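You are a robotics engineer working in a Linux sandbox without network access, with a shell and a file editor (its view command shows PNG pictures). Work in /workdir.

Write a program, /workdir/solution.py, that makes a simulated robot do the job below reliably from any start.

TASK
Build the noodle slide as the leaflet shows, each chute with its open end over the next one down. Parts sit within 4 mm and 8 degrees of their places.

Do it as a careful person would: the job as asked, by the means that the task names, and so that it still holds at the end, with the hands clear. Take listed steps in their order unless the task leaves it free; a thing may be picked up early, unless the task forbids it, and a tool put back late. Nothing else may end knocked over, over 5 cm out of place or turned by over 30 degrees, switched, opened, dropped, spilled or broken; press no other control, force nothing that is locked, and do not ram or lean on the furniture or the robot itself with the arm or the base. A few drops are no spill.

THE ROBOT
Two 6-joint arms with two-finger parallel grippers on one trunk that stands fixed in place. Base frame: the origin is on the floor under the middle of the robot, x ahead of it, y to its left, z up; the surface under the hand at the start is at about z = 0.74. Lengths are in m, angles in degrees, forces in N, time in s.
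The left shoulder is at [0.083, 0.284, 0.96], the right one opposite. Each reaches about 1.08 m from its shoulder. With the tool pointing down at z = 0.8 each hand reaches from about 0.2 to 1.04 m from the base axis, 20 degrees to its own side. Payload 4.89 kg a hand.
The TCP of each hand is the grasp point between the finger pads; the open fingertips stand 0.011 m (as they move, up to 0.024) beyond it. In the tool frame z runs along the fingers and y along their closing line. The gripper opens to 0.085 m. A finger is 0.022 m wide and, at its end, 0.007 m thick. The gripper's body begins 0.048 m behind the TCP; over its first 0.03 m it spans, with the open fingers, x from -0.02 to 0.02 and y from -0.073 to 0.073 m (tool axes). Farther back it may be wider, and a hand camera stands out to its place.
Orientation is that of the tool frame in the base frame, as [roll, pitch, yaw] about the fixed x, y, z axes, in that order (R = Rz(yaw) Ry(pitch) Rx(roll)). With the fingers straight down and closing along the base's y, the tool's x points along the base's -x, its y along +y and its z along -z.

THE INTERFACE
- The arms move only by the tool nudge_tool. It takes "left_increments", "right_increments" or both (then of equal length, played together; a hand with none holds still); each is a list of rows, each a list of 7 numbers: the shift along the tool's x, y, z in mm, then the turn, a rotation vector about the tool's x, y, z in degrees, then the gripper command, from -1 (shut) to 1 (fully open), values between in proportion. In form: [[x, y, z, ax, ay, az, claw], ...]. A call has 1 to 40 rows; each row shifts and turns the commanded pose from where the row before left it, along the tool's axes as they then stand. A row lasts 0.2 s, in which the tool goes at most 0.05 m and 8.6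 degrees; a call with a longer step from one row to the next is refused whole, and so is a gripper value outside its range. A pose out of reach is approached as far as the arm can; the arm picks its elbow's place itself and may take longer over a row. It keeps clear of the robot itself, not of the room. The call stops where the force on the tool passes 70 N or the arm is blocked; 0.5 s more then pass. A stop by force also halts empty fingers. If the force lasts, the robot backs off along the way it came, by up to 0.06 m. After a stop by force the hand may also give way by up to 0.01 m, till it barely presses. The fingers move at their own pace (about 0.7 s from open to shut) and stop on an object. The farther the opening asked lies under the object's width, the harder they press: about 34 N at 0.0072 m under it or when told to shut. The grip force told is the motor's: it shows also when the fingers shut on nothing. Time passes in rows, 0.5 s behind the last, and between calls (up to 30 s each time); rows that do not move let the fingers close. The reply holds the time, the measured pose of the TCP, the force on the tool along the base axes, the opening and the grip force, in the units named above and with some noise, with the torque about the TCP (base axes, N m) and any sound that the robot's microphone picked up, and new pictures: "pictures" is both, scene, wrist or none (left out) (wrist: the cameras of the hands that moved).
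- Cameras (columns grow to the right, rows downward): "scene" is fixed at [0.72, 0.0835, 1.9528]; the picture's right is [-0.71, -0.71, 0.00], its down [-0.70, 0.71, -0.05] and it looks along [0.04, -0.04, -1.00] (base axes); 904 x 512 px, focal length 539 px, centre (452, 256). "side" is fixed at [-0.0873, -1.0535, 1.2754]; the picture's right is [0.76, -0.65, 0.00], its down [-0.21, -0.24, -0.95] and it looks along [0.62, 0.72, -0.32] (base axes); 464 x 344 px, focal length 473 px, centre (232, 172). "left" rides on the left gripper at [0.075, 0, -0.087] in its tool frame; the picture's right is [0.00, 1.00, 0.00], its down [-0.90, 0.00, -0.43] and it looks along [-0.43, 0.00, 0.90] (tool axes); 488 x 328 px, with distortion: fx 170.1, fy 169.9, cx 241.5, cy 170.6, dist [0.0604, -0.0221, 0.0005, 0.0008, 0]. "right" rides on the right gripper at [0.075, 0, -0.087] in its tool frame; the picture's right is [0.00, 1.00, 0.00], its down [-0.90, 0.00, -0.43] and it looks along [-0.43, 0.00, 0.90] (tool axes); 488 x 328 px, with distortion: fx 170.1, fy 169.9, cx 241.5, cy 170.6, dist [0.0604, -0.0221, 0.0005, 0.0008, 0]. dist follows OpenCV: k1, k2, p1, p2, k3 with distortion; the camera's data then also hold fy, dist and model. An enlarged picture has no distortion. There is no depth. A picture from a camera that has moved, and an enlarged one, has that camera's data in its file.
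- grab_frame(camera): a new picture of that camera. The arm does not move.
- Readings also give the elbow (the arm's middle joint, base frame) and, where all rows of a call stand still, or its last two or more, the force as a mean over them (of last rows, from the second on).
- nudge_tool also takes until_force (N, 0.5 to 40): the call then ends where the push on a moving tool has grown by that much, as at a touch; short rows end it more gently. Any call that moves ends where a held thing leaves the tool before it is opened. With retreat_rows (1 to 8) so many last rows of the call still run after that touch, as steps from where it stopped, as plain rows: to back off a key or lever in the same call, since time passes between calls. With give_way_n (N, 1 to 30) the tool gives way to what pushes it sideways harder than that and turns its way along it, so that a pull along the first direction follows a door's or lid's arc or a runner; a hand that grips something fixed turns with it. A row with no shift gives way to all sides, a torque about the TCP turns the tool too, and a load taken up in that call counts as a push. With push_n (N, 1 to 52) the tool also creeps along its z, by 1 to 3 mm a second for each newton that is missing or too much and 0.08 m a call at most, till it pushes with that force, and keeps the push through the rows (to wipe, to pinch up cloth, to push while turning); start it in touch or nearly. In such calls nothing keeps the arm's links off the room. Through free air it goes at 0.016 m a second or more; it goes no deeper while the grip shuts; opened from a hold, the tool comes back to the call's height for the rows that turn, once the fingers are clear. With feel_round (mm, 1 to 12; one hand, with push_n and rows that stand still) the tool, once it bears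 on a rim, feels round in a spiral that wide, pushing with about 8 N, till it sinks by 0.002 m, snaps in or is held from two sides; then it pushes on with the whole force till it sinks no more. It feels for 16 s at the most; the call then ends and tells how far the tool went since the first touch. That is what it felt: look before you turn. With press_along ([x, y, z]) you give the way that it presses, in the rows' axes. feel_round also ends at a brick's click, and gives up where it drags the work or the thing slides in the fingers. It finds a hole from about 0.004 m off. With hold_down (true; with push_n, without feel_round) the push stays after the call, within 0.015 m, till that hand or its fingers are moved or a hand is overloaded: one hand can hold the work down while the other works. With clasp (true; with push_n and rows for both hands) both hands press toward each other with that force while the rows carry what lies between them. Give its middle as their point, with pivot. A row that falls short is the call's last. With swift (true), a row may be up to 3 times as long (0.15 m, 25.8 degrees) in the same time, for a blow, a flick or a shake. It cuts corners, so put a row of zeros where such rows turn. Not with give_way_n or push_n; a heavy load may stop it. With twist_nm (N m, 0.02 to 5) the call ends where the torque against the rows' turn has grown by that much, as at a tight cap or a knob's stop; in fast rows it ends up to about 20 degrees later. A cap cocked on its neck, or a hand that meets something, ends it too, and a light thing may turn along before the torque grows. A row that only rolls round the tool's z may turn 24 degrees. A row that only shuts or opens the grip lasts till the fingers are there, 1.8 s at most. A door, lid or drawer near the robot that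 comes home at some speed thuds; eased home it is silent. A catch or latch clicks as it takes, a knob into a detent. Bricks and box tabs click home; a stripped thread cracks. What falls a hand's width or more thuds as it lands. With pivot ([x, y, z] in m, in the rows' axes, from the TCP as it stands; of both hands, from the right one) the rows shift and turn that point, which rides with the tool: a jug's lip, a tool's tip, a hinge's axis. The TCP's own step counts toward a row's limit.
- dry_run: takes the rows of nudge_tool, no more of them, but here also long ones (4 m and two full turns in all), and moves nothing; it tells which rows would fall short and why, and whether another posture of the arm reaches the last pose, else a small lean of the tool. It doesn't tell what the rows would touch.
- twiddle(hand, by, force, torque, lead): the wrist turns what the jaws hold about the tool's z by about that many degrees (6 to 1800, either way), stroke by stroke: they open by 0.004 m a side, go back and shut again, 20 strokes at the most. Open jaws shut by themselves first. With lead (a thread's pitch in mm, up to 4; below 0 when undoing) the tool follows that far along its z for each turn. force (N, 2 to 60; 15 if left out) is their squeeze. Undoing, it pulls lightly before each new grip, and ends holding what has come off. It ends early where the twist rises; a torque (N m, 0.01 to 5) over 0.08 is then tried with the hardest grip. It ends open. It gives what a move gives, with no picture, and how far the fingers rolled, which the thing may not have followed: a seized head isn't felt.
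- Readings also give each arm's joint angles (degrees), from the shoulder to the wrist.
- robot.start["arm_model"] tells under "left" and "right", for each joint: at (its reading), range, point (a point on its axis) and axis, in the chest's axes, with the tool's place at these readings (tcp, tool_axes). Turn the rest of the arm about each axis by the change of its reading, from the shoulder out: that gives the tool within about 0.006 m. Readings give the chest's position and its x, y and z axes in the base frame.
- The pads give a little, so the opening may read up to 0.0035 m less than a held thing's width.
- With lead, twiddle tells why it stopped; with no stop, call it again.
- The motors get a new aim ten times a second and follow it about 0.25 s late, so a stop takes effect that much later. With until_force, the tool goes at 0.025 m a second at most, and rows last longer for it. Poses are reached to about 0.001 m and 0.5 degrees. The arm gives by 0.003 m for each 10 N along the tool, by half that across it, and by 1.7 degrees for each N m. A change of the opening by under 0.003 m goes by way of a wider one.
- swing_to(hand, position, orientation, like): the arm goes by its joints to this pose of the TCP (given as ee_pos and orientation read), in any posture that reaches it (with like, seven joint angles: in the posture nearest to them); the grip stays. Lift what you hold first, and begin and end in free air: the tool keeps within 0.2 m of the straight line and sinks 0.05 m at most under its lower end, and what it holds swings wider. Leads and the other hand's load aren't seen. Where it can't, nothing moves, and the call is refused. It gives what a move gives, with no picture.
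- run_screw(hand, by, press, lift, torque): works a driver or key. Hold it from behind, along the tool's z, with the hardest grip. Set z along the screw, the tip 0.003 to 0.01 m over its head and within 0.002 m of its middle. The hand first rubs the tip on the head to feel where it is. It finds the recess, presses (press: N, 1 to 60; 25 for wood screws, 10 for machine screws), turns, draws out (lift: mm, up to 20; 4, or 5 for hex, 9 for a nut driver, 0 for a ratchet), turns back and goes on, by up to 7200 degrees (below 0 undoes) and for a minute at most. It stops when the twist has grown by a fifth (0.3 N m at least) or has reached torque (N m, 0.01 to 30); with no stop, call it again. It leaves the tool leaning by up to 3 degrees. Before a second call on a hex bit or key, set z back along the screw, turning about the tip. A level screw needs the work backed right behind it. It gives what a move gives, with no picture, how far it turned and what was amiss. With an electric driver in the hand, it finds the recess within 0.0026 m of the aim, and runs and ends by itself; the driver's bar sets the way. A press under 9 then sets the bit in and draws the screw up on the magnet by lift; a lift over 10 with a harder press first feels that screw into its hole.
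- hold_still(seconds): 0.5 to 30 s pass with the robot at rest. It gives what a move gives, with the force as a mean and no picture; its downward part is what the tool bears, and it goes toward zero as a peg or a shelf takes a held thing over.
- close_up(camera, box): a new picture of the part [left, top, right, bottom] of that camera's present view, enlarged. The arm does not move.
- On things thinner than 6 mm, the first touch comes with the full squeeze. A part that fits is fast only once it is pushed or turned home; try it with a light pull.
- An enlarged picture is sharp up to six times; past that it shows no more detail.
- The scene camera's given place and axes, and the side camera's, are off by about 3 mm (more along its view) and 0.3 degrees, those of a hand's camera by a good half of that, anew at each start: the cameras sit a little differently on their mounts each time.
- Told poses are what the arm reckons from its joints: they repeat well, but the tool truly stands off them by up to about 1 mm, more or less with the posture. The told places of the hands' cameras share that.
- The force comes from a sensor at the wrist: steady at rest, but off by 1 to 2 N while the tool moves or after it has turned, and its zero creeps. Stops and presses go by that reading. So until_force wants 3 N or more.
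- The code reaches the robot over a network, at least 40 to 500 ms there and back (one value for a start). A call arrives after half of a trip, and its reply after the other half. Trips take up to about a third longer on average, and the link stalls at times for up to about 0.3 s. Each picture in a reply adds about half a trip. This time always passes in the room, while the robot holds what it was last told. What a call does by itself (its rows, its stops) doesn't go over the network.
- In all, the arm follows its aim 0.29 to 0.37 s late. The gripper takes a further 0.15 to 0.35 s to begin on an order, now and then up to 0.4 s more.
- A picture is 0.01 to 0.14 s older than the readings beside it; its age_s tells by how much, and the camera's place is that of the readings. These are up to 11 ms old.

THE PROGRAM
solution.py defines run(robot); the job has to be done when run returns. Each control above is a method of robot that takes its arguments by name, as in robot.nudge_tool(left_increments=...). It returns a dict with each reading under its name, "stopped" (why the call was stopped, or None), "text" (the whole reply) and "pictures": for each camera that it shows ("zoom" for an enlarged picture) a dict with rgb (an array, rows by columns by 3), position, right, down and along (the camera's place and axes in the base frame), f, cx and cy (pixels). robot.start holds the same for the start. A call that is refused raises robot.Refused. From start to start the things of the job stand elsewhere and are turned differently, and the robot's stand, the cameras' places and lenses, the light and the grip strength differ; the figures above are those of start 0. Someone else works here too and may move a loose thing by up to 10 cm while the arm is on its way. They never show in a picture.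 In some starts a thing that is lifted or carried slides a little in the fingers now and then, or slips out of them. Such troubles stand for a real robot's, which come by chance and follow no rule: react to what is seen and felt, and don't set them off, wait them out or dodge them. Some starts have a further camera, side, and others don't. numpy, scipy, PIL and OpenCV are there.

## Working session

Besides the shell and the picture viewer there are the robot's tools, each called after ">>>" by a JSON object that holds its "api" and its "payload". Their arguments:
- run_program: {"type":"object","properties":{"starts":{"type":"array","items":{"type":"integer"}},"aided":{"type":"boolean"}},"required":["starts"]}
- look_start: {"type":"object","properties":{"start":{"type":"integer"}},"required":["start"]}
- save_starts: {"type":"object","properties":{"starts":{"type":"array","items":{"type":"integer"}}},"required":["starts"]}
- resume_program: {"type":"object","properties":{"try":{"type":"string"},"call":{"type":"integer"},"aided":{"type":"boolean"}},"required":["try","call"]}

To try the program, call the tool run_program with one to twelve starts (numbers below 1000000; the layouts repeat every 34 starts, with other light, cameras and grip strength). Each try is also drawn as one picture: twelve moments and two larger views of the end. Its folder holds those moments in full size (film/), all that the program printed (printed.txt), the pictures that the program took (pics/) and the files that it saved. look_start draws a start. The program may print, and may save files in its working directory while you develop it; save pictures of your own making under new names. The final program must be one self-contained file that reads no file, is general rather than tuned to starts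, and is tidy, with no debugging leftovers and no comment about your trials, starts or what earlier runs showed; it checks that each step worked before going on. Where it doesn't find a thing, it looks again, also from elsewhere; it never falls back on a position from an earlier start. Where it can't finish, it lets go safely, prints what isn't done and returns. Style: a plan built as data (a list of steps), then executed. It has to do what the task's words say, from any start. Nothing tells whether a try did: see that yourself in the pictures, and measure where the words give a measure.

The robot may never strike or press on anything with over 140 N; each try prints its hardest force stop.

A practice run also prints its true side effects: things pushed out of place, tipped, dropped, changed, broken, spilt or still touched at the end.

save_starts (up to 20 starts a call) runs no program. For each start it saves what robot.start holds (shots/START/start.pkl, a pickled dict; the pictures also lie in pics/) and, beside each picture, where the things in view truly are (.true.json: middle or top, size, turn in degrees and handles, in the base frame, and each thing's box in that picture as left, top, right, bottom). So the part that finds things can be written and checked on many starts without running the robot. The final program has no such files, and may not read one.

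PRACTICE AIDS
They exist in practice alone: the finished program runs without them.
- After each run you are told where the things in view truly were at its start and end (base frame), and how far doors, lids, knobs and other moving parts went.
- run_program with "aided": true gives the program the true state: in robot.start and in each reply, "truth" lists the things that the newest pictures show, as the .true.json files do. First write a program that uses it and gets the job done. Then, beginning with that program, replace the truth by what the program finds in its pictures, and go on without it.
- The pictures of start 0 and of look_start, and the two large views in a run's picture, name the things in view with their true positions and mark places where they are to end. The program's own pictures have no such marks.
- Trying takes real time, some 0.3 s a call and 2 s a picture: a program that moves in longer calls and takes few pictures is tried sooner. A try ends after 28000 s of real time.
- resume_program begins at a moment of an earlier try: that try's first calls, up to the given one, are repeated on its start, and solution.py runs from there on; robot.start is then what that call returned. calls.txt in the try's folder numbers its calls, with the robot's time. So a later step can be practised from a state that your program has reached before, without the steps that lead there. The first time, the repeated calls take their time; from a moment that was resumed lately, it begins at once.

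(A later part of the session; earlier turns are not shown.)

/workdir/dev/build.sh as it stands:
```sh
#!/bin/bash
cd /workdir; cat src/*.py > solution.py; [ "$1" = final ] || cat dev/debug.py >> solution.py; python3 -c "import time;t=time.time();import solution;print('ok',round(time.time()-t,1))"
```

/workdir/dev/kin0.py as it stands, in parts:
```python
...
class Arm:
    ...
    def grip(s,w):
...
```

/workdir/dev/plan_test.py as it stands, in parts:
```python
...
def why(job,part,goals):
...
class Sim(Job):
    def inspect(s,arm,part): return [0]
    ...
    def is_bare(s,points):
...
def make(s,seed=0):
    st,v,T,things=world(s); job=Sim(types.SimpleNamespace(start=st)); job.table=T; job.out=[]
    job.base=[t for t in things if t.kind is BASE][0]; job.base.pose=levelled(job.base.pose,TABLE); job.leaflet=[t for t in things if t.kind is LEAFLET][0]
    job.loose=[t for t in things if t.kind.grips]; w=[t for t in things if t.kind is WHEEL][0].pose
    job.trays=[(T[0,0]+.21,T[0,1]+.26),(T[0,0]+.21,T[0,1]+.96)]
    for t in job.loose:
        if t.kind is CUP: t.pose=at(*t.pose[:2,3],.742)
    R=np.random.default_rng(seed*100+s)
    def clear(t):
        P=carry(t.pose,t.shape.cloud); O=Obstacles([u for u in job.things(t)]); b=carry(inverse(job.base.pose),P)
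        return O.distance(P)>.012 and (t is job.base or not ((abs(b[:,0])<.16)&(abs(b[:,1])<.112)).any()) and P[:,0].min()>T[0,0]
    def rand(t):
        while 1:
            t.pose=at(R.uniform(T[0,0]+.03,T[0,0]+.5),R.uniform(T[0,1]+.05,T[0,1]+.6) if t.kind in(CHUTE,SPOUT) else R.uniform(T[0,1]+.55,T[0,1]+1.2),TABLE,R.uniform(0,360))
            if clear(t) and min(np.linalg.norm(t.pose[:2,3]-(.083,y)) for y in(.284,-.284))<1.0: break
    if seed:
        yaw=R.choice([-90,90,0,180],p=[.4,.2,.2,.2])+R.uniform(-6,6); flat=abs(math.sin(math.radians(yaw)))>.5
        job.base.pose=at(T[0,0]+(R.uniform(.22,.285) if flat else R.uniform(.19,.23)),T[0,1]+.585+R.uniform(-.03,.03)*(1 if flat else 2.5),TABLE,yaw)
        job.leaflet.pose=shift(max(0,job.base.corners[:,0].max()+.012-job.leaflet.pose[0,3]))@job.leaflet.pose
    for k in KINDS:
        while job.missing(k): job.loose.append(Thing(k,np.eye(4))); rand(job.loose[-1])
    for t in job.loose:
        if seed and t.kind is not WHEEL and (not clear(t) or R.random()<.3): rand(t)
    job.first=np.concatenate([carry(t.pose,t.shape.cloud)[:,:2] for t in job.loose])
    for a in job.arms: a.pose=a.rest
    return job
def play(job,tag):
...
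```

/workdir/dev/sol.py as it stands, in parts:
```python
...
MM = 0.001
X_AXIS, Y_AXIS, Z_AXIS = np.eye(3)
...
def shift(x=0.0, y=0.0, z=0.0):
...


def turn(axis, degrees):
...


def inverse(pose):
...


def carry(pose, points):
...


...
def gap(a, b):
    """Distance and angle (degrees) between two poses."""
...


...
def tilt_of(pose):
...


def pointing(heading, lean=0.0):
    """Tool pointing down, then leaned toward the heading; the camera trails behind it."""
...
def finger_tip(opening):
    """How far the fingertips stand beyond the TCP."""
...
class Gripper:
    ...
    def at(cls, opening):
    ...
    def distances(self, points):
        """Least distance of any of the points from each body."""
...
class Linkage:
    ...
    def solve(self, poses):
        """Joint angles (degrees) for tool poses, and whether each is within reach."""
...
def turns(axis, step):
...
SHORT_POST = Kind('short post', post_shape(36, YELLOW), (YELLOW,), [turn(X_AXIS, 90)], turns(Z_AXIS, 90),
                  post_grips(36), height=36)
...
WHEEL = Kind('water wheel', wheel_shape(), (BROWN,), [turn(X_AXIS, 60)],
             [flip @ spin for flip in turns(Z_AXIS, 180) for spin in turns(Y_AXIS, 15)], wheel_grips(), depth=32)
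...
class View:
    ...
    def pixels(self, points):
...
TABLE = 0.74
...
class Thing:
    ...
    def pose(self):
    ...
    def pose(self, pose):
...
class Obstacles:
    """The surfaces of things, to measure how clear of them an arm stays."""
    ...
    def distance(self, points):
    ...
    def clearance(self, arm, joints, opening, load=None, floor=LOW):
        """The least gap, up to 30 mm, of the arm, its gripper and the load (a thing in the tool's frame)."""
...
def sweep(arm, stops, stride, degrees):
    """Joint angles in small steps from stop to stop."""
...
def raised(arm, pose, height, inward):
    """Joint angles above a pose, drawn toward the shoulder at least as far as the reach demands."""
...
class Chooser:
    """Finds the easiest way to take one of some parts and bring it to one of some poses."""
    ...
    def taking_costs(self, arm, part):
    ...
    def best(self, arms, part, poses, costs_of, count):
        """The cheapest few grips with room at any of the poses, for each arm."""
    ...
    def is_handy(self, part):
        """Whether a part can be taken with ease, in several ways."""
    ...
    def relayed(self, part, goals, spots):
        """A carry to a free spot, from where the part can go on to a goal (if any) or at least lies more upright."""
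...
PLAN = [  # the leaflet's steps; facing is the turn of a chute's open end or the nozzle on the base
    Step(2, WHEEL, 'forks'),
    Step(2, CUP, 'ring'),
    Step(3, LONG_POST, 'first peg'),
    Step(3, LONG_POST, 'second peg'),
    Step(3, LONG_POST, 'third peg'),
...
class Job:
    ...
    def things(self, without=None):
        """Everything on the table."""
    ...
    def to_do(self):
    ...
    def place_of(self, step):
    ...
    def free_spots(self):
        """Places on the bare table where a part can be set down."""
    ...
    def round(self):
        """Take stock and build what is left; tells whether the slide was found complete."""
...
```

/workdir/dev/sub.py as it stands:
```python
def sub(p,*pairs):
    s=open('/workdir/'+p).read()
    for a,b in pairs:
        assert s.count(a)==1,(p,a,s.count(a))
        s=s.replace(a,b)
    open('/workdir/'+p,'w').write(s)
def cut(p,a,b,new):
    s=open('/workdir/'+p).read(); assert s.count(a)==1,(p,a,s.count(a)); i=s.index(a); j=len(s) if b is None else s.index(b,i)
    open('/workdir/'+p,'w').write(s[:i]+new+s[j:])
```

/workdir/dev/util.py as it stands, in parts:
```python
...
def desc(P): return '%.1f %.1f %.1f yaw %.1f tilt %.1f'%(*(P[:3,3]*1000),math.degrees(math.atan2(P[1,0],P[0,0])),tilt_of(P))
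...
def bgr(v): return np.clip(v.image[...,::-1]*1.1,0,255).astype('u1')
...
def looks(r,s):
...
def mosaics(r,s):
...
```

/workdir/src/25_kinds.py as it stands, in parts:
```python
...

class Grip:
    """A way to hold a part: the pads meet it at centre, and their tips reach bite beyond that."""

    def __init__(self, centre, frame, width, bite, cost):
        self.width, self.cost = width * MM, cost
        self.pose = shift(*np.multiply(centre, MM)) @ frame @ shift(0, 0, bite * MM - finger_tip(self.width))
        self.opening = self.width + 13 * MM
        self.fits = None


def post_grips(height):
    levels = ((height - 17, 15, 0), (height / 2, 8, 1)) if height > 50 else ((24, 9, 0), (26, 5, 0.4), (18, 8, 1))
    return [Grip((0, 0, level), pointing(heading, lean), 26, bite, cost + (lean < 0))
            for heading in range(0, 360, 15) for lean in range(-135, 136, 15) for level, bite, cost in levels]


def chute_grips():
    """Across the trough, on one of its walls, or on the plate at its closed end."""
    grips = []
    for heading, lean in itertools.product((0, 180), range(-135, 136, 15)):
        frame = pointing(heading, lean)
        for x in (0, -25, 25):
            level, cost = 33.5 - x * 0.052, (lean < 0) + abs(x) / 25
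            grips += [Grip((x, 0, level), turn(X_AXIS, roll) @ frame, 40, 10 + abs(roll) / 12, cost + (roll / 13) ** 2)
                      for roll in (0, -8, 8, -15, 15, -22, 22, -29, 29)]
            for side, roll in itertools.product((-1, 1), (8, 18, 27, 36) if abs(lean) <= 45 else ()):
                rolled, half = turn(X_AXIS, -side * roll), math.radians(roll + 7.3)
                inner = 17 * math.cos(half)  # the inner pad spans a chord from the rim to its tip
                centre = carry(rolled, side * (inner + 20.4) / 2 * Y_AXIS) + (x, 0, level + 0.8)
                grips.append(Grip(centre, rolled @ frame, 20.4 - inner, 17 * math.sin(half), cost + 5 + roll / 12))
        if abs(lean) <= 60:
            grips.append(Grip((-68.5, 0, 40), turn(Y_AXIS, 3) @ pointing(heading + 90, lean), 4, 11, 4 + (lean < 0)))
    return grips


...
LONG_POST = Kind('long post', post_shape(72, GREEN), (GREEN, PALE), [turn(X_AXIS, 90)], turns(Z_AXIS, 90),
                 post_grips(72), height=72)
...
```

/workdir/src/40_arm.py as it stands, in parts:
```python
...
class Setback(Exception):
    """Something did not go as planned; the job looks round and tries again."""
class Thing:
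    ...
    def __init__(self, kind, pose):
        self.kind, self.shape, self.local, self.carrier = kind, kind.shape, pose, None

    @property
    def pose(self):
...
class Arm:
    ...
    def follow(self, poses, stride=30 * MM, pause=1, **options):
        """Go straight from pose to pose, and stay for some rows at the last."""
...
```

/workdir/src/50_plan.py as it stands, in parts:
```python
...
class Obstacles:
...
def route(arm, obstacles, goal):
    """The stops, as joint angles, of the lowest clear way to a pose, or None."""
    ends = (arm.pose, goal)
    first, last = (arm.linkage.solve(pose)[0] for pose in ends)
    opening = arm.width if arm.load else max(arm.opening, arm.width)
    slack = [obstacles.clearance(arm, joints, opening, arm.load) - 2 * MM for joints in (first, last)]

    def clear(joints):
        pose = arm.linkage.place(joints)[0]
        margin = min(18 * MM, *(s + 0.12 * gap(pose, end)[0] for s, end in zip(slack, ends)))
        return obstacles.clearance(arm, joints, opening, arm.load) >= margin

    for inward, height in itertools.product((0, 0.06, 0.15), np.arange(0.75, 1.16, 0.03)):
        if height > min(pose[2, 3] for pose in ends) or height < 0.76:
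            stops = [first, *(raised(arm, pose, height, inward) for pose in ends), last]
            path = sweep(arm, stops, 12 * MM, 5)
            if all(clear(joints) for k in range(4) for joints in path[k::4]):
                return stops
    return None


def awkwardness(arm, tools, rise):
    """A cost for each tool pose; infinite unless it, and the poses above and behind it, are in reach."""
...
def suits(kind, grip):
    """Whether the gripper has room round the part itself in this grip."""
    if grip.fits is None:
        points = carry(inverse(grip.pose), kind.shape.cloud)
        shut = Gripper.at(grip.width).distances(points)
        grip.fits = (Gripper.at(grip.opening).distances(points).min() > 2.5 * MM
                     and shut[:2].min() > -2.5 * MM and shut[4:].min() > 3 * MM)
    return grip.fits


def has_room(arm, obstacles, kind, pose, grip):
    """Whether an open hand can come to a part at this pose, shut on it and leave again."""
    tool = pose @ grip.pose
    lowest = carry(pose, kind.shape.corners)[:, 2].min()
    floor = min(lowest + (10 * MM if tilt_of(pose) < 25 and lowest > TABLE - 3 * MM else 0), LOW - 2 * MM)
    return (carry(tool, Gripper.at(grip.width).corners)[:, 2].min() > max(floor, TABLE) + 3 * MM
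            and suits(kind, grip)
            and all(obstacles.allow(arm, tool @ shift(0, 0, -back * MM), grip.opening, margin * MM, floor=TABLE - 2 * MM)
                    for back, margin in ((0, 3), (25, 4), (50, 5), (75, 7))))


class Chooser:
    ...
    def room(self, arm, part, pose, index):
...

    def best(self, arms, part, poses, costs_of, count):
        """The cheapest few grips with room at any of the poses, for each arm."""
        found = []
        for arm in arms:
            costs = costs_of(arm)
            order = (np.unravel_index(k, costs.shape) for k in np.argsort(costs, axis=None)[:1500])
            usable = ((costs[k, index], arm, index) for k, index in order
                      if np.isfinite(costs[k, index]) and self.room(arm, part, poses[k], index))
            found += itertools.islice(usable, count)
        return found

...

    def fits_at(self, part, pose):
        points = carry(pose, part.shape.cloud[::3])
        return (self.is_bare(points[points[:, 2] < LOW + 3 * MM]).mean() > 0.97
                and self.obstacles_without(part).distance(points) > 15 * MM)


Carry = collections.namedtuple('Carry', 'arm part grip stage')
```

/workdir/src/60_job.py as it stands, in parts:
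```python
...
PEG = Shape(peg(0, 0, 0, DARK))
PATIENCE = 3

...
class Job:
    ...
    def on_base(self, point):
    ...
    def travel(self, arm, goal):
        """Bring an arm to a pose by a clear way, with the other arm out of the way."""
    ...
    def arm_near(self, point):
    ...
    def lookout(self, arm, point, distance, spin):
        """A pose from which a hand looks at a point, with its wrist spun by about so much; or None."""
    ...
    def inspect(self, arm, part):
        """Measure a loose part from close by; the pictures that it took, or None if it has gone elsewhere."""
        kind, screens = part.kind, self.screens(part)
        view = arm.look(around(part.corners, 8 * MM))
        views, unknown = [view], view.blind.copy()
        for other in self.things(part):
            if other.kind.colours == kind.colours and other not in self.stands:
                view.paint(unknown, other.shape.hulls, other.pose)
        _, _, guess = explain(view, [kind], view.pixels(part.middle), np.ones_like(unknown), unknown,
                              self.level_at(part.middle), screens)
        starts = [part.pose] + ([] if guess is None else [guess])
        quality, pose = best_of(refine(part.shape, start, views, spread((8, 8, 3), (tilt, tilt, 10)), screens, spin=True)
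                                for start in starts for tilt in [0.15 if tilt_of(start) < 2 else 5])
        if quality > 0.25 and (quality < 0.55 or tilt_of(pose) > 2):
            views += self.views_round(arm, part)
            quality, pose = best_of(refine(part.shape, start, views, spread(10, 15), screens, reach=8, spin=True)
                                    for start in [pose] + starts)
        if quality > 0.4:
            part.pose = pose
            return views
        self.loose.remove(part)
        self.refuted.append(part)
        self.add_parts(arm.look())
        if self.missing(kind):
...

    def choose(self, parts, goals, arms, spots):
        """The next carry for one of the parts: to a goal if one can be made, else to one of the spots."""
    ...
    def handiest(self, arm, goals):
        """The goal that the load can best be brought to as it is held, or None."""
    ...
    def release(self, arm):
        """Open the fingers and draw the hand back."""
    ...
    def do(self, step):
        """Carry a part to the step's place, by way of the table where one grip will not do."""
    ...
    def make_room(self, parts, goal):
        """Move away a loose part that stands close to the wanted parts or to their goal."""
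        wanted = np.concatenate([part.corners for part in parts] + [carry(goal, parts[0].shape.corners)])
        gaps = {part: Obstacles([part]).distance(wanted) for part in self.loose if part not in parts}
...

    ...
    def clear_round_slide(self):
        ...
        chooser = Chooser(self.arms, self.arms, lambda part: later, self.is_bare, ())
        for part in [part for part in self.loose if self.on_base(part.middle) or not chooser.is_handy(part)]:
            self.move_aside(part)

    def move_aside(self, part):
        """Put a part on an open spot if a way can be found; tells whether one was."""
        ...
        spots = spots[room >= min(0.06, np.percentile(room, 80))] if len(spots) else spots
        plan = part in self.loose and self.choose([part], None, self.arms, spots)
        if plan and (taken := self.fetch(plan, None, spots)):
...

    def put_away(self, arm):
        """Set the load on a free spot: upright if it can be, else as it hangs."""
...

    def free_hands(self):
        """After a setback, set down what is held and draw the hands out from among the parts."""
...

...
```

```bash
cd /workdir && sed -i 's/T\[0,1\]+.96/T[0,1]+.89/' dev/plan_test.py && cat > dev/t.py <<'E'
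from plan_test import *
job=make(15); play(job,'15')
part=[p for p in job.loose if p.kind is SHORT_POST][0]; step=job.to_do()[0]; goals=job.place_of(step)@part.kind.twins; spots=job.free_spots()
print(len(spots),[tuple((s[:2]*100).round().astype(int).tolist()) for s in spots if -.4<s[1]<.4])
C=Chooser(job.arms,job.arms,lambda p:Obstacles(job.things(p)),job.is_bare,())
takes=C.best(job.arms,part,[part.pose],lambda a:C.taking_costs(a,part),40)
print([(round(c,1),a.side,round(180-tilt_of(part.pose@part.kind.grips[i].pose)),part.kind.grips[i].cost) for c,a,i in takes])
print(C.is_handy(part), C.relayed(part,None,spots))
E
python3 dev/t.py
```

```text
15 FAIL no grip is free on a short post third peg base 886.0 -151.0 740.0 yaw -91.0 tilt 0.0 lo:l30 lo:r45 sh:l30
180 [(73, -6), (75, -18), (75, -16), (75, -6), (83, 34), (83, 36), (83, 38), (85, 34), (85, 36), (85, 38), (87, 34), (87, 36), (87, 38), (89, 34), (89, 36), (89, 38), (91, 34), (91, 36), (91, 38), (93, 34), (93, 36), (93, 38), (95, 34), (95, 36), (95, 38), (97, 34), (97, 36), (97, 38)]
[(np.float64(2.0), 'left', 30, 0.4), (np.float64(2.0), 'left', 45, 0.4), (np.float64(2.0), 'left', 45, 0.4), (np.float64(2.0), 'left', 45, 0.4), (np.float64(2.0), 'left', 45, 0.4), (np.float64(2.3), 'left', 45, 0.4), (np.float64(2.3), 'left', 30, 0.4), (np.float64(2.8), 'left', 30, 0.4), (np.float64(3.1), 'left', 45, 1.4), (np.float64(3.8), 'left', 45, 1.4), (np.float64(3.9), 'left', 45, 0.4), (np.float64(4.0), 'left', 45, 1.4), (np.float64(4.0), 'left', 30, 1.4), (np.float64(4.6), 'left', 60, 1.4), (np.float64(4.7), 'left', 45, 1.4), (np.float64(5.1), 'left', 60, 1.4)]
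True Carry(arm=<sol.Arm object at 0x7ff17298cc20>, part=<sol.Thing object at 0x7ff172952dd0>, grip=<sol.Grip object at 0x7ff170504c90>, stage=array([[1.  , 0.  , 0.  , 0.97],
       [0.  , 1.  , 0.  , 0.34],
       [0.  , 0.  , 1.  , 0.74],
       [0.  , 0.  , 0.  , 1.  ]]))
```

```bash
cd /workdir && cat > dev/e.py <<'E'
from sub import *
cut('src/50_plan.py','    def best(','    def fits_at','''    def varied(self, arms, part, poses):
        """Cost, arm and index of grips with room at any of the poses: the cheapest few from each direction."""
        found, counts = [], collections.Counter()
        for arm in arms:
            costs = self.costs(arm, part.kind, poses)
            for k, index in sorted(np.argwhere(costs < 14).tolist(), key=lambda pair: costs[tuple(pair)])[:2500]:
                direction = (arm, *np.round(3 * (poses[k] @ part.kind.grip_poses[index])[:2, 2]))
                if counts[direction] < 4 and self.room(arm, part, poses[k], index):
                    counts[direction] += 1
                    found.append((costs[k, index], arm, index))
        return found

    def is_handy(self, part):
        """Whether a part can be taken with ease, in several ways."""
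        return sum(cost < 5 for cost, _, _ in self.varied(self.takers, part, part.pose[None])) >= 6

    def relayed(self, part, goals, spots):
        """A carry to a free spot, from where the part can go on to a goal (if any) or at least lies more upright."""
        kind, rise = part.kind, part.kind.depth + 15 * MM
        takes = self.varied(self.takers, part, part.pose[None])
        onward = [] if goals is None else [self.varied(self.arms, part, goals)]
        toward = (part.pose if goals is None else goals[0])[:3, 3]
        spots = sorted(spots, key=lambda spot: math.dist(spot, toward))[:200]
        for rest in sorted(kind.rests, key=tilt_of) if takes and all(onward) and spots else ():
            if tilt_of(rest) > 1 and not 45 < tilt_of(rest) < tilt_of(part.pose) - 30:
                continue
            centred = shift(*-carry(rest, kind.shape.middle)[:2]) @ rest
            stages = np.array([shift(*spot) @ spin @ centred for spot in spots for spin in turns(Z_AXIS, 15)])
            legs = [takes] + (onward if tilt_of(rest) < 1 else [])
            costs = [np.array([cost + awkwardness(arm, stages @ kind.grip_poses[index], rise)
                               for cost, arm, index in leg]) for leg in legs]
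            totals = sum(c.min(0) for c in costs) + np.linalg.norm(stages[:, :3, 3] - toward, axis=1) * 2
            totals += 0.7 * totals.reshape(len(spots), -1).argsort().argsort().ravel()  # try many spots, not many spins
            fitting = (k for k in np.argsort(totals) if np.isfinite(totals[k]) and self.fits_at(part, stages[k]))
            for k in itertools.islice(fitting, 300):
                picks = [next((leg[i] for i in np.argsort(c[:, k])[:12]
                               if np.isfinite(c[i, k]) and self.room(leg[i][1], part, stages[k], leg[i][2])), None)
                         for leg, c in zip(legs, costs)]
                if all(picks):
                    return Carry(picks[0][1], part, kind.grips[picks[0][2]], stages[k])
        return None

''')
sub('src/60_job.py',
("""        for part in [part for part in self.loose if self.on_base(part.middle) or not chooser.is_handy(part)]:
            self.move_aside(part)
""","""        for part in [part for part in self.loose if part.kind is not self.to_do()[0].kind]:
            if self.on_base(part.middle) or not chooser.is_handy(part):
                self.move_aside(part)
"""),
("        plan = part in self.loose and self.choose(","        plan = part.kind is not WHEEL and self.choose("))
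E
cd dev && python3 e.py && cd .. && export OMP_NUM_THREADS=1 OPENBLAS_NUM_THREADS=1; (WHY=1 python3 dev/plan_test.py $(seq 0 9) $(seq -f %g.1 0 9) > /tmp/a 2>&1 &) ; WHY=1 python3 dev/plan_test.py $(seq 10 19) $(seq -f %g.1 10 19) ; sleep 25; cat /tmp/a
```

```text
10 ok 11s |
11 ok 11s | ch:r30/w4/c7
12 ok 11s | ch:r21/w40/c2
13 ok 11s |
14 ok 11s | ch:r34/w5/c6 sp:r30>(709,183)
15 FAIL no grip is free on a short post third peg base 886.0 -151.0 740.0 yaw -91.0 tilt 0.0 lo:l30 lo:r45 sh:l30
   short post 1069.0 227.0 740.0 yaw 65.0 tilt 0.0 -> 965.3 -217.3 826.0 yaw -91.0 tilt 0.0
      take left {'floor': 56, 'OK': 16, 'min': np.float64(2.1)}
      take right {}
      give left {}
      give right {'OK': 816, 'min': np.float64(0.2), 'body4': 24, 'body3': 72}
16 ok 11s ch:r27/w6/c7>(953,-536) |
17 ok 13s | ch:r30>(689,-206)
18 ok 12s lo:l30>(845,430) |
19 ok 11s |
10.1 ok 13s | ch:r15>(943,-641)
11.1 ok 11s ch:l23/w5/c8>(956,541) | ch:l14/w40/c2
12.1 ok 11s |
13.1 ok 11s sp:l30>(968,518) |
14.1 ok 11s | ch:r21/w40/c2 sp:r30>(675,-48)
15.1 ok 10s | ch:r23/w5/c6
16.1 ok 12s | ch:r27/w6/c7 sp:r0>(725,44)
17.1 ok 11s ch:r27/w6/c7>(929,-526) |
18.1 ok 11s | ch:r18/w5/c6
19.1 ok 13s | sp:l0>(880,145)
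0 ok 12s | ch:r33/w40/c2 sp:l0>(739,108)
1 ok 11s |
2 ok 14s | ch:r16>(673,-101) sp:r0>(685,179)
3 ok 13s lo:l15>(980,515) ch:r27/w6/c7>(944,-426) | ch:r16/w4/c6 ch:l30/w40/c2 sp:r0>(695,179)
4 ok 11s |
5 ok 12s | ch:r29/w4/c6 sp:r0>(700,181)
6 ok 12s | ch:r33/w40/c2 sp:r0>(720,74)
7 ok 14s lo:l15>(920,485) | sp:r0>(675,89)
8 ok 12s ch:r27/w6/c7>(948,-582) |
9 ok 13s | ch:r30>(676,-125)
0.1 ok 10s | lo:l60
1.1 ok 10s |
2.1 ok 13s | ch:r33/w40/c2 ch:r16>(694,173) sp:r0>(725,150)
3.1 ok 15s lo:l15>(980,515) ch:r27/w6/c7>(944,-426) | ch:r15>(784,-104) sp:r0>(695,179)
4.1 ok 10s |
5.1 ok 13s | ch:r15>(755,-116)
6.1 ok 11s |
7.1 FAIL no grip is free on a short post third peg base 810.1 45.2 740.0 yaw -0.3 tilt 0.0 lo:l0 lo:l0 sh:l0
   short post 1051.6 96.0 740.0 yaw -48.4 tilt 0.0 -> 875.4 125.3 826.0 yaw -0.3 tilt 0.0
      take left {'body3': 29, 'body5': 18, 'body2': 1}
      take right {}
      give left {'OK': 1064, 'min': np.float64(0.2), 'body5': 72, 'body4': 136, 'body3': 144, 'link': 24}
      give right {'body5': 100, 'body4': 108, 'OK': 236, 'min': np.float64(0.7), 'body3': 68}
8.1 ok 12s ch:r27/w6/c7>(948,-582) | lo:l60
9.1 ok 12s |
```

```bash
cd /workdir && cat > dev/t.py <<'E'
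from plan_test import *
job=make(15); play(job,'15')
part=[p for p in job.loose if p.kind is SHORT_POST][0]; step=job.to_do()[0]; goals=job.place_of(step)@part.kind.twins; spots=job.free_spots(); kind=part.kind
C=Chooser(job.arms,job.arms,lambda p:Obstacles(job.things(p)),job.is_bare,())
takes=C.varied(job.arms,part,part.pose[None]); on=C.varied(job.arms,part,goals); print(len(takes),len(on))
for sp in [(0.73,-.06),(.75,-.18),(.69,-.1)]:
    S=np.array([at(*sp,TABLE,y) for y in range(0,360,15)])
    print(sp,C.fits_at(part,S[0]),job.is_bare(S[0,:3,3]),C.obstacles_without(part).distance(carry(S[0],part.shape.cloud)))
    for leg in takes,on: print([sum(bool(np.isfinite(awkwardness(a,P@kind.grip_poses[i],.027)) and C.room(a,part,P,i)) for c,a,i in leg) for P in S])
job=make(7,1); part=[p for p in job.loose if p.kind is SHORT_POST and p.pose[0,3]>1.04][0]; why(job,part,job.place_of(PLAN[6])@kind.twins); print(desc(job.leaflet.pose))
E
python3 dev/t.py
```

```text
15 FAIL no grip is free on a short post third peg base 886.0 -151.0 740.0 yaw -91.0 tilt 0.0 lo:l30 lo:r45 sh:l30
16 52
(0.73, -0.06) True True 0.03852169448317649
[14, 13, 15, 16, 13, 13, 13, 14, 13, 13, 11, 8, 3, 0, 0, 0, 0, 0, 0, 3, 5, 8, 10, 12]
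[0, 0, 0, 0, 0, 0, 0, 0, 0, 0, 0, 0, 0, 0, 0, 0, 0, 0, 0, 0, 0, 0, 0, 0]
(0.75, -0.18) True True 0.015666494546919256
[2, 2, 4, 2, 2, 0, 0, 0, 0, 0, 0, 0, 0, 0, 0, 0, 0, 0, 0, 0, 0, 0, 0, 2]
[0, 0, 0, 0, 0, 0, 0, 0, 0, 0, 0, 0, 0, 0, 0, 0, 0, 0, 0, 0, 0, 0, 0, 0]
(0.69, -0.1) True True 0.07781767917874147
[16, 15, 16, 15, 12, 13, 13, 14, 13, 13, 11, 7, 2, 0, 0, 0, 0, 0, 2, 4, 7, 9, 11, 14]
[0, 0, 0, 0, 0, 0, 0, 0, 0, 0, 0, 0, 0, 0, 0, 0, 0, 0, 0, 0, 0, 0, 0, 0]
   short post 1051.6 96.0 740.0 yaw -48.4 tilt 0.0 -> 886.9 13.3 754.0 yaw -0.3 tilt 0.0
      take left {'body3': 38, 'body5': 9, 'body2': 1}
      take right {}
      give left {'OK': 700, 'min': np.float64(0.2), 'body5': 144, 'body2': 80, 'floor': 4, 'body3': 28, 'back': 12, 'link': 20}
      give right {'OK': 696, 'min': np.float64(0.2), 'body5': 104, 'body2': 84, 'floor': 28, 'body3': 32, 'link': 12}
1010.6 6.0 749.8 yaw 1.3 tilt 1.4
```

```bash
cd /workdir && cat > dev/e.py <<'E'
from sub import *
sub('src/50_plan.py',
("""                direction = (arm, *np.round(3 * (poses[k] @ part.kind.grip_poses[index])[:2, 2]))
                if counts[direction] < 4 and self.room(arm, part, poses[k], index):
                    counts[direction] += 1
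""","""                grip = part.kind.grips[index]
                sort = (arm, grip.cost, *np.round(2.5 * (poses[k] @ grip.pose)[:2, 2]))
                if counts[sort] < 4 and self.room(arm, part, poses[k], index):
                    counts[sort] += 1
"""),("the cheapest few from each direction","the cheapest few of each sort"),
("np.argsort(c[:, k])[:12]","np.argsort(c[:, k])[:25]"))
sub('dev/plan_test.py',("and P[:,0].min()>T[0,0]\n","and P[:,0].min()>T[0,0] and not (lambda l:((l[:,0]>0)&(abs(l[:,1])<.22)).any())(carry(inverse(job.leaflet.pose),P))\n"))
E
cd dev && python3 e.py && cd .. && export OMP_NUM_THREADS=1 OPENBLAS_NUM_THREADS=1; (WHY=1 python3 dev/plan_test.py $(seq -f %g.2 0 19) > /tmp/a 2>&1 &) ; WHY=1 python3 dev/plan_test.py 15 $(seq -f %g.3 0 19) ; sleep 15; cat /tmp/a
```

```text
15 ok 19s | sh:l30>(750,-179) sp:r0>(744,-51)
0.3 ok 13s |
1.3 FAIL there is no clear way for the left arm fifth peg base 847.6 -59.4 740.0 yaw 86.4 tilt 0.0 sh:l15 sh:l0 ch:l16
   chute 629.9 -530.3 740.7 yaw -91.0 tilt 0.0 -> 884.0 15.4 790.0 yaw -93.6 tilt 0.0
      take left {}
      take right {'self': 415, 'OK': 252, 'min': np.float64(0.0), 'floor': 164}
      give left {'self': 170, 'OK': 112, 'min': np.float64(0.5), 'back': 2, 'body3': 60, 'link': 2}
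      give right {'self': 166, 'link': 32, 'OK': 96, 'min': np.float64(0.6), 'body3': 48}
   chute 808.4 -466.3 740.0 yaw -64.7 tilt 0.0 -> 884.0 15.4 790.0 yaw -93.6 tilt 0.0
      take left {}
      take right {'self': 291, 'OK': 238, 'min': np.float64(0.0), 'floor': 124, 'body3': 6}
      give left {'self': 170, 'OK': 112, 'min': np.float64(0.5), 'back': 2, 'body3': 60, 'link': 2}
      give right {'self': 166, 'link': 32, 'OK': 96, 'min': np.float64(0.6), 'body3': 48}
2.3 ok 19s | ch:l23/w5/c6 ch:r15>(673,-68)
3.3 ok 16s ch:r27/w6/c7>(944,-426) | ch:r16/w4/c6 ch:r30>(684,75) sp:r0>(734,123)
4.3 ok 12s |
5.3 ok 11s |
6.3 ok 14s | sp:r0>(700,94)
7.3 ok 11s | ch:r34/w5/c6
8.3 ok 11s ch:r27/w6/c7>(948,-582) | sh:l59
9.3 ok 16s | ch:r30>(715,-125) sp:r0>(709,-101)
10.3 ok 16s lo:r30>(660,-64) | cu:l30>(720,-284)
11.3 ok 16s | ch:r8>(663,-51)
12.3 ok 13s |
13.3 ok 12s |
14.3 ok 13s |
15.3 ok 12s |
16.3 ok 13s ch:r27/w6/c7>(953,-536) |
17.3 ok 12s |
18.3 ok 12s | lo:l60
19.3 ok 20s | ch:r8>(668,-106) sp:r0>(700,114)
0.2 ok 12s |
1.2 ok 13s |
2.2 ok 18s | ch:l21/w40/c4 ch:r8>(694,115) sp:r0>(745,130)
3.2 ok 11s | ch:r27/w6/c7
4.2 ok 12s |
5.2 ok 12s |
6.2 ok 12s | lo:l60 sh:l59
7.2 ok 14s | ch:l21/w40/c2 sp:r0>(735,140)
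8.2 ok 12s ch:r27/w6/c7>(948,-582) |
9.2 ok 12s | ch:r23/w5/c6
10.2 ok 11s |
11.2 ok 12s |
12.2 ok 12s |
13.2 ok 12s | ch:r33/w40/c2
14.2 ok 14s | sp:r30>(670,139)
15.2 ok 18s | lo:l30>(830,-219) sh:l45>(790,-239)
16.2 ok 12s | ch:r27/w6/c7
17.2 ok 12s |
18.2 ok 12s |
19.2 ok 13s | ch:r34/w5/c6
```

```bash
cd /workdir && cat > dev/t.py <<'E'
from plan_test import *
import sol,traceback
r0=sol.route
def rt(arm,O,goal):
    r=r0(arm,O,goal)
    if r is None:
        print([f.name for f in traceback.extract_stack()][-4:], desc(arm.pose),desc(goal))
        a,b=(arm.linkage.solve(p)[0] for p in (arm.pose,goal)); print(a.round(),b.round(),[O.clearance(arm,j,arm.width,arm.load) for j in (a,b)])
        for h in (.75,.9,1.0,1.1):
            st=[a,raised(arm,arm.pose,h,0),raised(arm,goal,h,0),b]; print(h,[round(O.clearance(arm,j,arm.width,arm.load)*1000) for j in sweep(arm,st,.02,8)])
    return r
sol.route=rt
job=make(1,3); play(job,'')
E
python3 dev/t.py
```

```text
['do', 'mount', 'travel', 'rt'] 706.5 -261.2 812.0 yaw 115.6 tilt 163.0 927.5 18.6 865.0 yaw 84.3 tilt 163.0
[ 39.  66.  41. 124.  91. -25.] [ 13.  72.  20. 102.  77. -80.] [np.float32(0.005690068), 0.03]
0.75 [6, -3, -10, -28, -45, -55, -55, -41, -23, -6, -4, 1, -6, 0, 2, 1, 4, 9, 22, 24, 26, 30, 30]
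0.9 [6, 6, 7, 11, 15, 6, 2, -5, -7, -5, -7, -12, -9, 4, 18, 13, 21, 30, 30, 30, 30, 30, 30, 30, 30, 30, 30]
1.0 [7, 6, 7, 12, 17, 21, 25, 27, 30, 30, 30, 30, 30, 23, 11, 8, 8, 16, 26, 30, 30, 30, 30, 30, 30, 30, 30, 30, 30, 30, 30, 30, 30, 30, 30, 30, 30, 30, 30]
1.1 [6, 6, 7, 11, 15, 19, 23, 26, 30, 30, 30, 30, 30, 30, 30, 30, 30, 30, 30, 30, 30, 30, 30, 30, 30, 30, 30, 30, 30, 30, 30, 30, 30, 30, 30, 30, 30, 30, 30, 30, 30, 30, 30, 30, 30, 30, 30, 30, 30, 30]
 FAIL there is no clear way for the left arm fifth peg base 847.6 -59.4 740.0 yaw 86.4 tilt 0.0 sh:l15 sh:l0 ch:l16
```

```bash
cd /workdir && grep -A12 "left the tool" runs/013_start9/log.txt | cut -c1-250; cat > dev/t.py <<'E'
from plan_test import *
v=list(mosaics(13,9))[-1]; c=v.pixels(np.array([.8,-.1,.76])); im=cv2.getRectSubPix(bgr(v),(450,450),tuple(map(float,c)))
fs=sorted(glob.glob('runs/013_start9/film/*')); print(fs[-3:])
cv2.imwrite('dev/o.png',cv2.resize(im,None,fx=1.6,fy=1.6,interpolation=cv2.INTER_CUBIC))
E
python3 dev/t.py
```

```text
 234   443    stopped: stopped in row 14 (right hand): the held thing left the tool; the commanded pose is now the measured one
 234   443 SETBACK the short post is not in the fingers [] (693.5 -53.2 742.0 y-7.0 t0.1)
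 248   468 audit [0.7, 0.68, 0.69, 0.71, 0.67, 0.7, 0.02] 6
 248   468 survey 3s base (850.3 -97.8 740.1 y-92.4 t0.0) leaflet (1036.0 -78.2 745.1 y0.6 t1.3) missing [] built 6 odd [('short post', '(762.0 -86.0 768.4 y50.6 t89.0)')]
 248   468   choose 0.1s None
 248   468   choose 0.1s ('left', 'short post', '(796.5 197.2 742.0 y15.8 t0.1)', 'w26 c0.4 slant 15', False)
 251   480   inspect 1 [0.68, 0.69] (797.0 196.4 744.8 y16.9 t0.2) ERR [0.1 0.4 0.8] y-0.1 t0.2/0
 251   480   choose 0.0s ('left', 'short post', '(797.0 196.4 744.8 y16.9 t0.2)', 'w26 c0.4 slant 15', False)
 258   493   took w25.6 [0.1 0.0 0.7 | 0.4 0.1 0.1]
 261   499   seat [0.62, 0.62] base (852.4 -98.4 740.3 y-92.1 t0.0) [76.8 -31.4 14.0 | 0.0 -0.0 -0.0]
 262   499   hold [0.77, 0.78] False w25.6 [-0.2 0.0 0.5 | 0.9 0.6 0.2] loose [-0.4 0.0 0.7 | 1.1 0.8 0.5] ERR [ 1.  -0.4  0.3] y-0.1 t0.9/1
 267   509   lower short 0.2 off [-0.2 0.3 0.2 | 0.1 -0.1 0.3] F [0.4, 0.2, 4.2]
 271   514 BUILT 3 short post fifth peg [0.68] [-0.8 -0.6 0.7 | -0.2 0.0 0.5] ERR [ 0.9 -0.   0.3] y-1.1 t0.0/0
['runs/013_start9/film/09_538s.png', 'runs/013_start9/film/10_640s.png', 'runs/013_start9/film/11_644s.png']
```

View /workdir/dev/o.png

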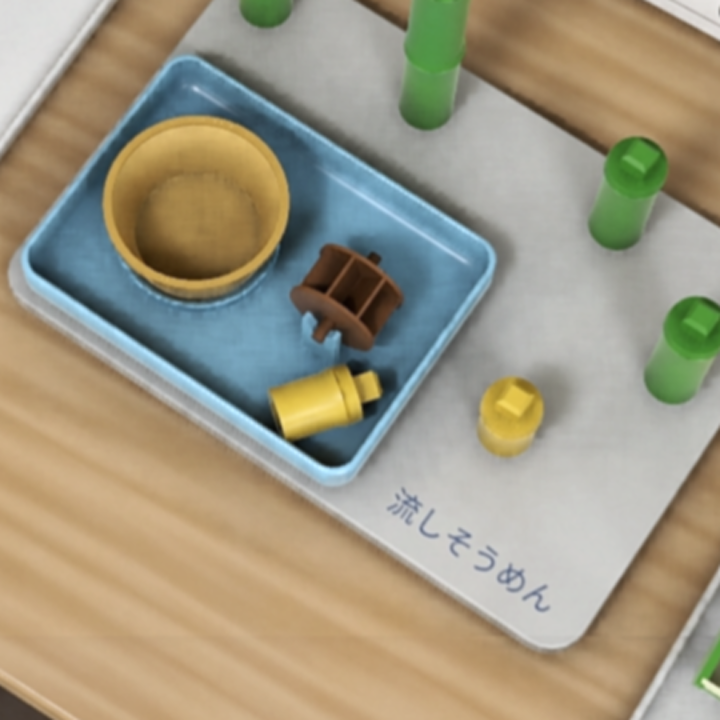

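```bash
cd /workdir && cat > dev/e.py <<'E'
from sub import *
cut('src/25_kinds.py','class Grip:','def chute_grips','''class Grip:
    """A way to hold a part: the pads meet it at centre, and their tips reach bite beyond that.
    The fingers open by spare more than its width."""

    def __init__(self, centre, frame, width, bite, cost, spare=13):
        self.width, self.cost, self.spare = width * MM, cost, spare * MM
        self.pose = shift(*np.multiply(centre, MM)) @ frame @ shift(0, 0, bite * MM - finger_tip(self.width))
        self.opening = self.width + self.spare
        self.fits = None


def post_grips(height):
    """Round the shaft; for a post that lies in a narrow place also tightly, by the peg or by the ends."""
    levels = ((height - 17, 15, 0), (height / 2, 8, 1)) if height > 50 else ((24, 9, 0), (26, 5, 0.4), (18, 8, 1))
    grips = [Grip((0, 0, level), pointing(heading, lean), 26, bite, cost + (lean < 0))
             for heading in range(0, 360, 15) for lean in range(-135, 136, 15) for level, bite, cost in levels]
    for heading, lean in itertools.product(range(0, 360, 10), (-90, 90)):
        frame = pointing(heading, lean)
        grips += [Grip((0, 0, level), frame, 26, 3, 6, 6) for level in range(0, height, 8)]
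        grips.append(Grip((0, 0, height + 14), frame, 12, 5, 7, 11))
        grips += [Grip((0, 0, 24), frame @ turn(Z_AXIS, 90), 48, 3, 7, 6)] * (height < 50)
    return grips


''')
sub('src/50_plan.py',
("Gripper.at(grip.opening).distances(points).min() > 2.5 * MM","Gripper.at(grip.opening).distances(points).min() > 0.19 * grip.spare"),
("""grip.opening, margin * MM, floor=TABLE - 2 * MM)
                    for back, margin in ((0, 3), (25, 4), (50, 5), (75, 7))))""",
"""grip.opening, share * grip.spare,
                                    floor=TABLE - 2 * MM)
                    for back, share in ((0, 0.23), (25, 0.3), (50, 0.4), (75, 0.55))))"""),
("""        margin = min(18 * MM, *(s + 0.12 * gap(pose, end)[0] for s, end in zip(slack, ends)))
""","""        margin = care * min(18 * MM, *(s / care + 0.12 * gap(pose, end)[0] for s, end in zip(slack, ends)))
"""),
("    def clear(joints):","    def clear(joints, care):"),
("for inward, height in itertools.product((0, 0.06, 0.15),","for care, inward, height in itertools.product((1, 0.3), (0, 0.06, 0.15),"),
("if all(clear(joints) for","if all(clear(joints, care) for"),
("""            if tilt_of(rest) > 1 and not 45 < tilt_of(rest) < tilt_of(part.pose) - 30:
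                continue
""","""            if tilt_of(rest) > 1 and not 45 < tilt_of(rest) < tilt_of(part.pose) + 20:
                continue
"""),
("from where the part can go on to a goal (if any) or at least lies more upright.","from where the part can go on to a goal (if any) or at least lies in the open."),
("            if np.isfinite" if False else "            costs = [np.array([cost + awkwardness(arm, stages @ kind.grip_poses[index], rise)\n","            costs = [np.array([cost + awkwardness(arm, stages @ kind.grip_poses[index], rise)\n"),
)
sub('src/40_arm.py',("kind, kind.shape, pose, None\n","kind, kind.shape, pose, None\n        self.inspected = False\n"))
sub('src/60_job.py',
("            part.pose = pose\n            return views\n","            part.pose, part.inspected = pose, True\n            return views\n"),
("""        \"\"\"Move away a loose part that stands close to the wanted parts or to their goal.\"\"\"
""","""        \"\"\"Look at the wanted parts from close by, or else move away a loose part near them or their goal.\"\"\"
        for part in [part for part in parts if not part.inspected]:
            arm = self.arm_near(part.middle)
            pose = self.lookout(arm, part.middle, 0.09, 0)
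            if pose is not None:
                self.travel(arm, pose)
                return self.inspect(arm, part)
"""))
cut('src/60_job.py','    def put_away','    def free_hands','''    def resting_poses(self, part):
        """Sets of poses in which a part could be left: on its stand, upright on a free spot, or as it hangs."""
        yield from (stand.pose @ WHEEL.twins for stand in self.stands if part.kind is WHEEL)
        spots = sorted(self.free_spots(), key=lambda spot: math.dist(spot, part.middle))
        chooser = Chooser((), (), lambda part: Obstacles(self.things(part)), self.is_bare, ())
        for rest in (part.kind.rests[0], part.pose):
            low = carry(rest, part.shape.corners)[:, 2].min()
            centred = shift(*-carry(rest, part.shape.middle)[:2], -low) @ rest
            for spot in spots[::3]:
                stages = [shift(*spot) @ spin @ centred for spin in turns(Z_AXIS, 30)]
                yield np.reshape([stage for stage in stages if chooser.fits_at(part, stage)], (-1, 4, 4))

    def put_away(self, arm):
        """Get rid of the load, gently."""
        part = arm.load
        arm.follow([shift(z=part.kind.depth + 10 * MM) @ arm.pose], 5 * MM)
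        for stages in self.resting_poses(part):
            stage = self.handiest(arm, stages) if len(stages) else None
            if stage is not None:
                self.travel(arm, shift(z=50 * MM) @ stage @ inverse(part.local))
                arm.follow([shift(z=-20 * MM) @ stage @ inverse(part.local)], 3 * MM, 2, until_force=4)
                return self.release(arm)
        raise Setback(f'there is no free spot for the {part.kind.name}')

''')
E
cd dev && python3 e.py && cd .. && cat > dev/t.py <<'E'
from plan_test import *
job=make(9)
for st in PLAN[:6]: job.do(st)
part=[p for p in job.loose if p.kind is SHORT_POST][0]; part.pose=at(.762,-.086,.7684,50.6)@turn(X_AXIS,90)
l=looks(13,9); l=l[max(l)]; part.pose=[P for n,P,r in l['things'] if n=='short post' and r=='loose' and tilt_of(P)>45][0]; job.base.pose=l['things'][0][1]
t=time.time();C=Chooser(job.arms,job.arms,lambda p:Obstacles(job.things(p)),job.is_bare,())
print([(round(c,1),a.side,part.kind.grips[i].width,part.kind.grips[i].cost) for c,a,i in C.varied(job.arms,part,part.pose[None])],time.time()-t)
why(job,part,job.place_of(PLAN[6])@part.kind.twins)
# random drops in the basin / on the base / on the table
R=np.random.default_rng(1)
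for kind in (SHORT_POST,LONG_POST):
  part=[p for p in job.loose if p.kind is kind][0]; n=collections.Counter()
  while sum(n.values())<25:
    P=job.base.pose@at(R.uniform(-.14,.03),R.uniform(-.098,.028),.029,R.uniform(0,360))@turn(X_AXIS,90)@turn(Z_AXIS,R.uniform(0,90))@shift(z=-kind.height/2); part.pose=P
    pts=carry(P,kind.shape.cloud); b=carry(inverse(job.base.pose),pts)
    if Obstacles(job.things(part)).distance(pts[pts[:,2]>.7605])<.002 or (np.hypot(b[:,0]+.09,b[:,1]+.035)<.035).any(): continue
    C=Chooser(job.arms,job.arms,lambda p:Obstacles(job.things(p)),job.is_bare,()); V=C.varied(job.arms,part,part.pose[None])
    n[min([kind.grips[i].cost for c,a,i in V],default=None)]+=1
  print(kind.name,n)
  part.pose=at(.7,.5,.74)
E
python3 dev/t.py
```

```text
[] 0.32222747802734375
   short post 762.0 -86.0 768.4 yaw 50.6 tilt 89.0 -> 818.1 -174.0 754.1 yaw -92.2 tilt 0.0
      take left {'body3': 83, 'body0': 139, 'body1': 23, 'body2': 10, 'body4': 3}
      take right {'body3': 112, 'body0': 204, 'body1': 34, 'body2': 14, 'body5': 6}
      give left {'OK': 520, 'min': np.float64(0.5), 'body5': 128, 'body3': 72, 'body2': 8, 'floor': 32, 'body4': 8, 'link': 12}
      give right {'body3': 276, 'OK': 1284, 'min': np.float64(0.0), 'body5': 168, 'back': 8, 'body4': 36, 'link': 44, 'body2': 12, 'floor': 32}
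short post Counter({None: 20, 7: 5})
long post Counter({None: 25})
```

```bash
cd /workdir && sed -i 's/^PATIENCE = 3/PATIENCE = 4/' src/60_job.py && export OMP_NUM_THREADS=1 && python3 dev/plan_test.py 1.3 3 && dev/build.sh && python3 -c "import solution"
```

```text
1.3 ok 12s |
3 ok 16s lo:l15>(980,515) ch:r27/w6/c7>(944,-426) | ch:r16/w4/c6 ch:l30/w40/c2 sp:r0>(695,179)
ok 0.5
```

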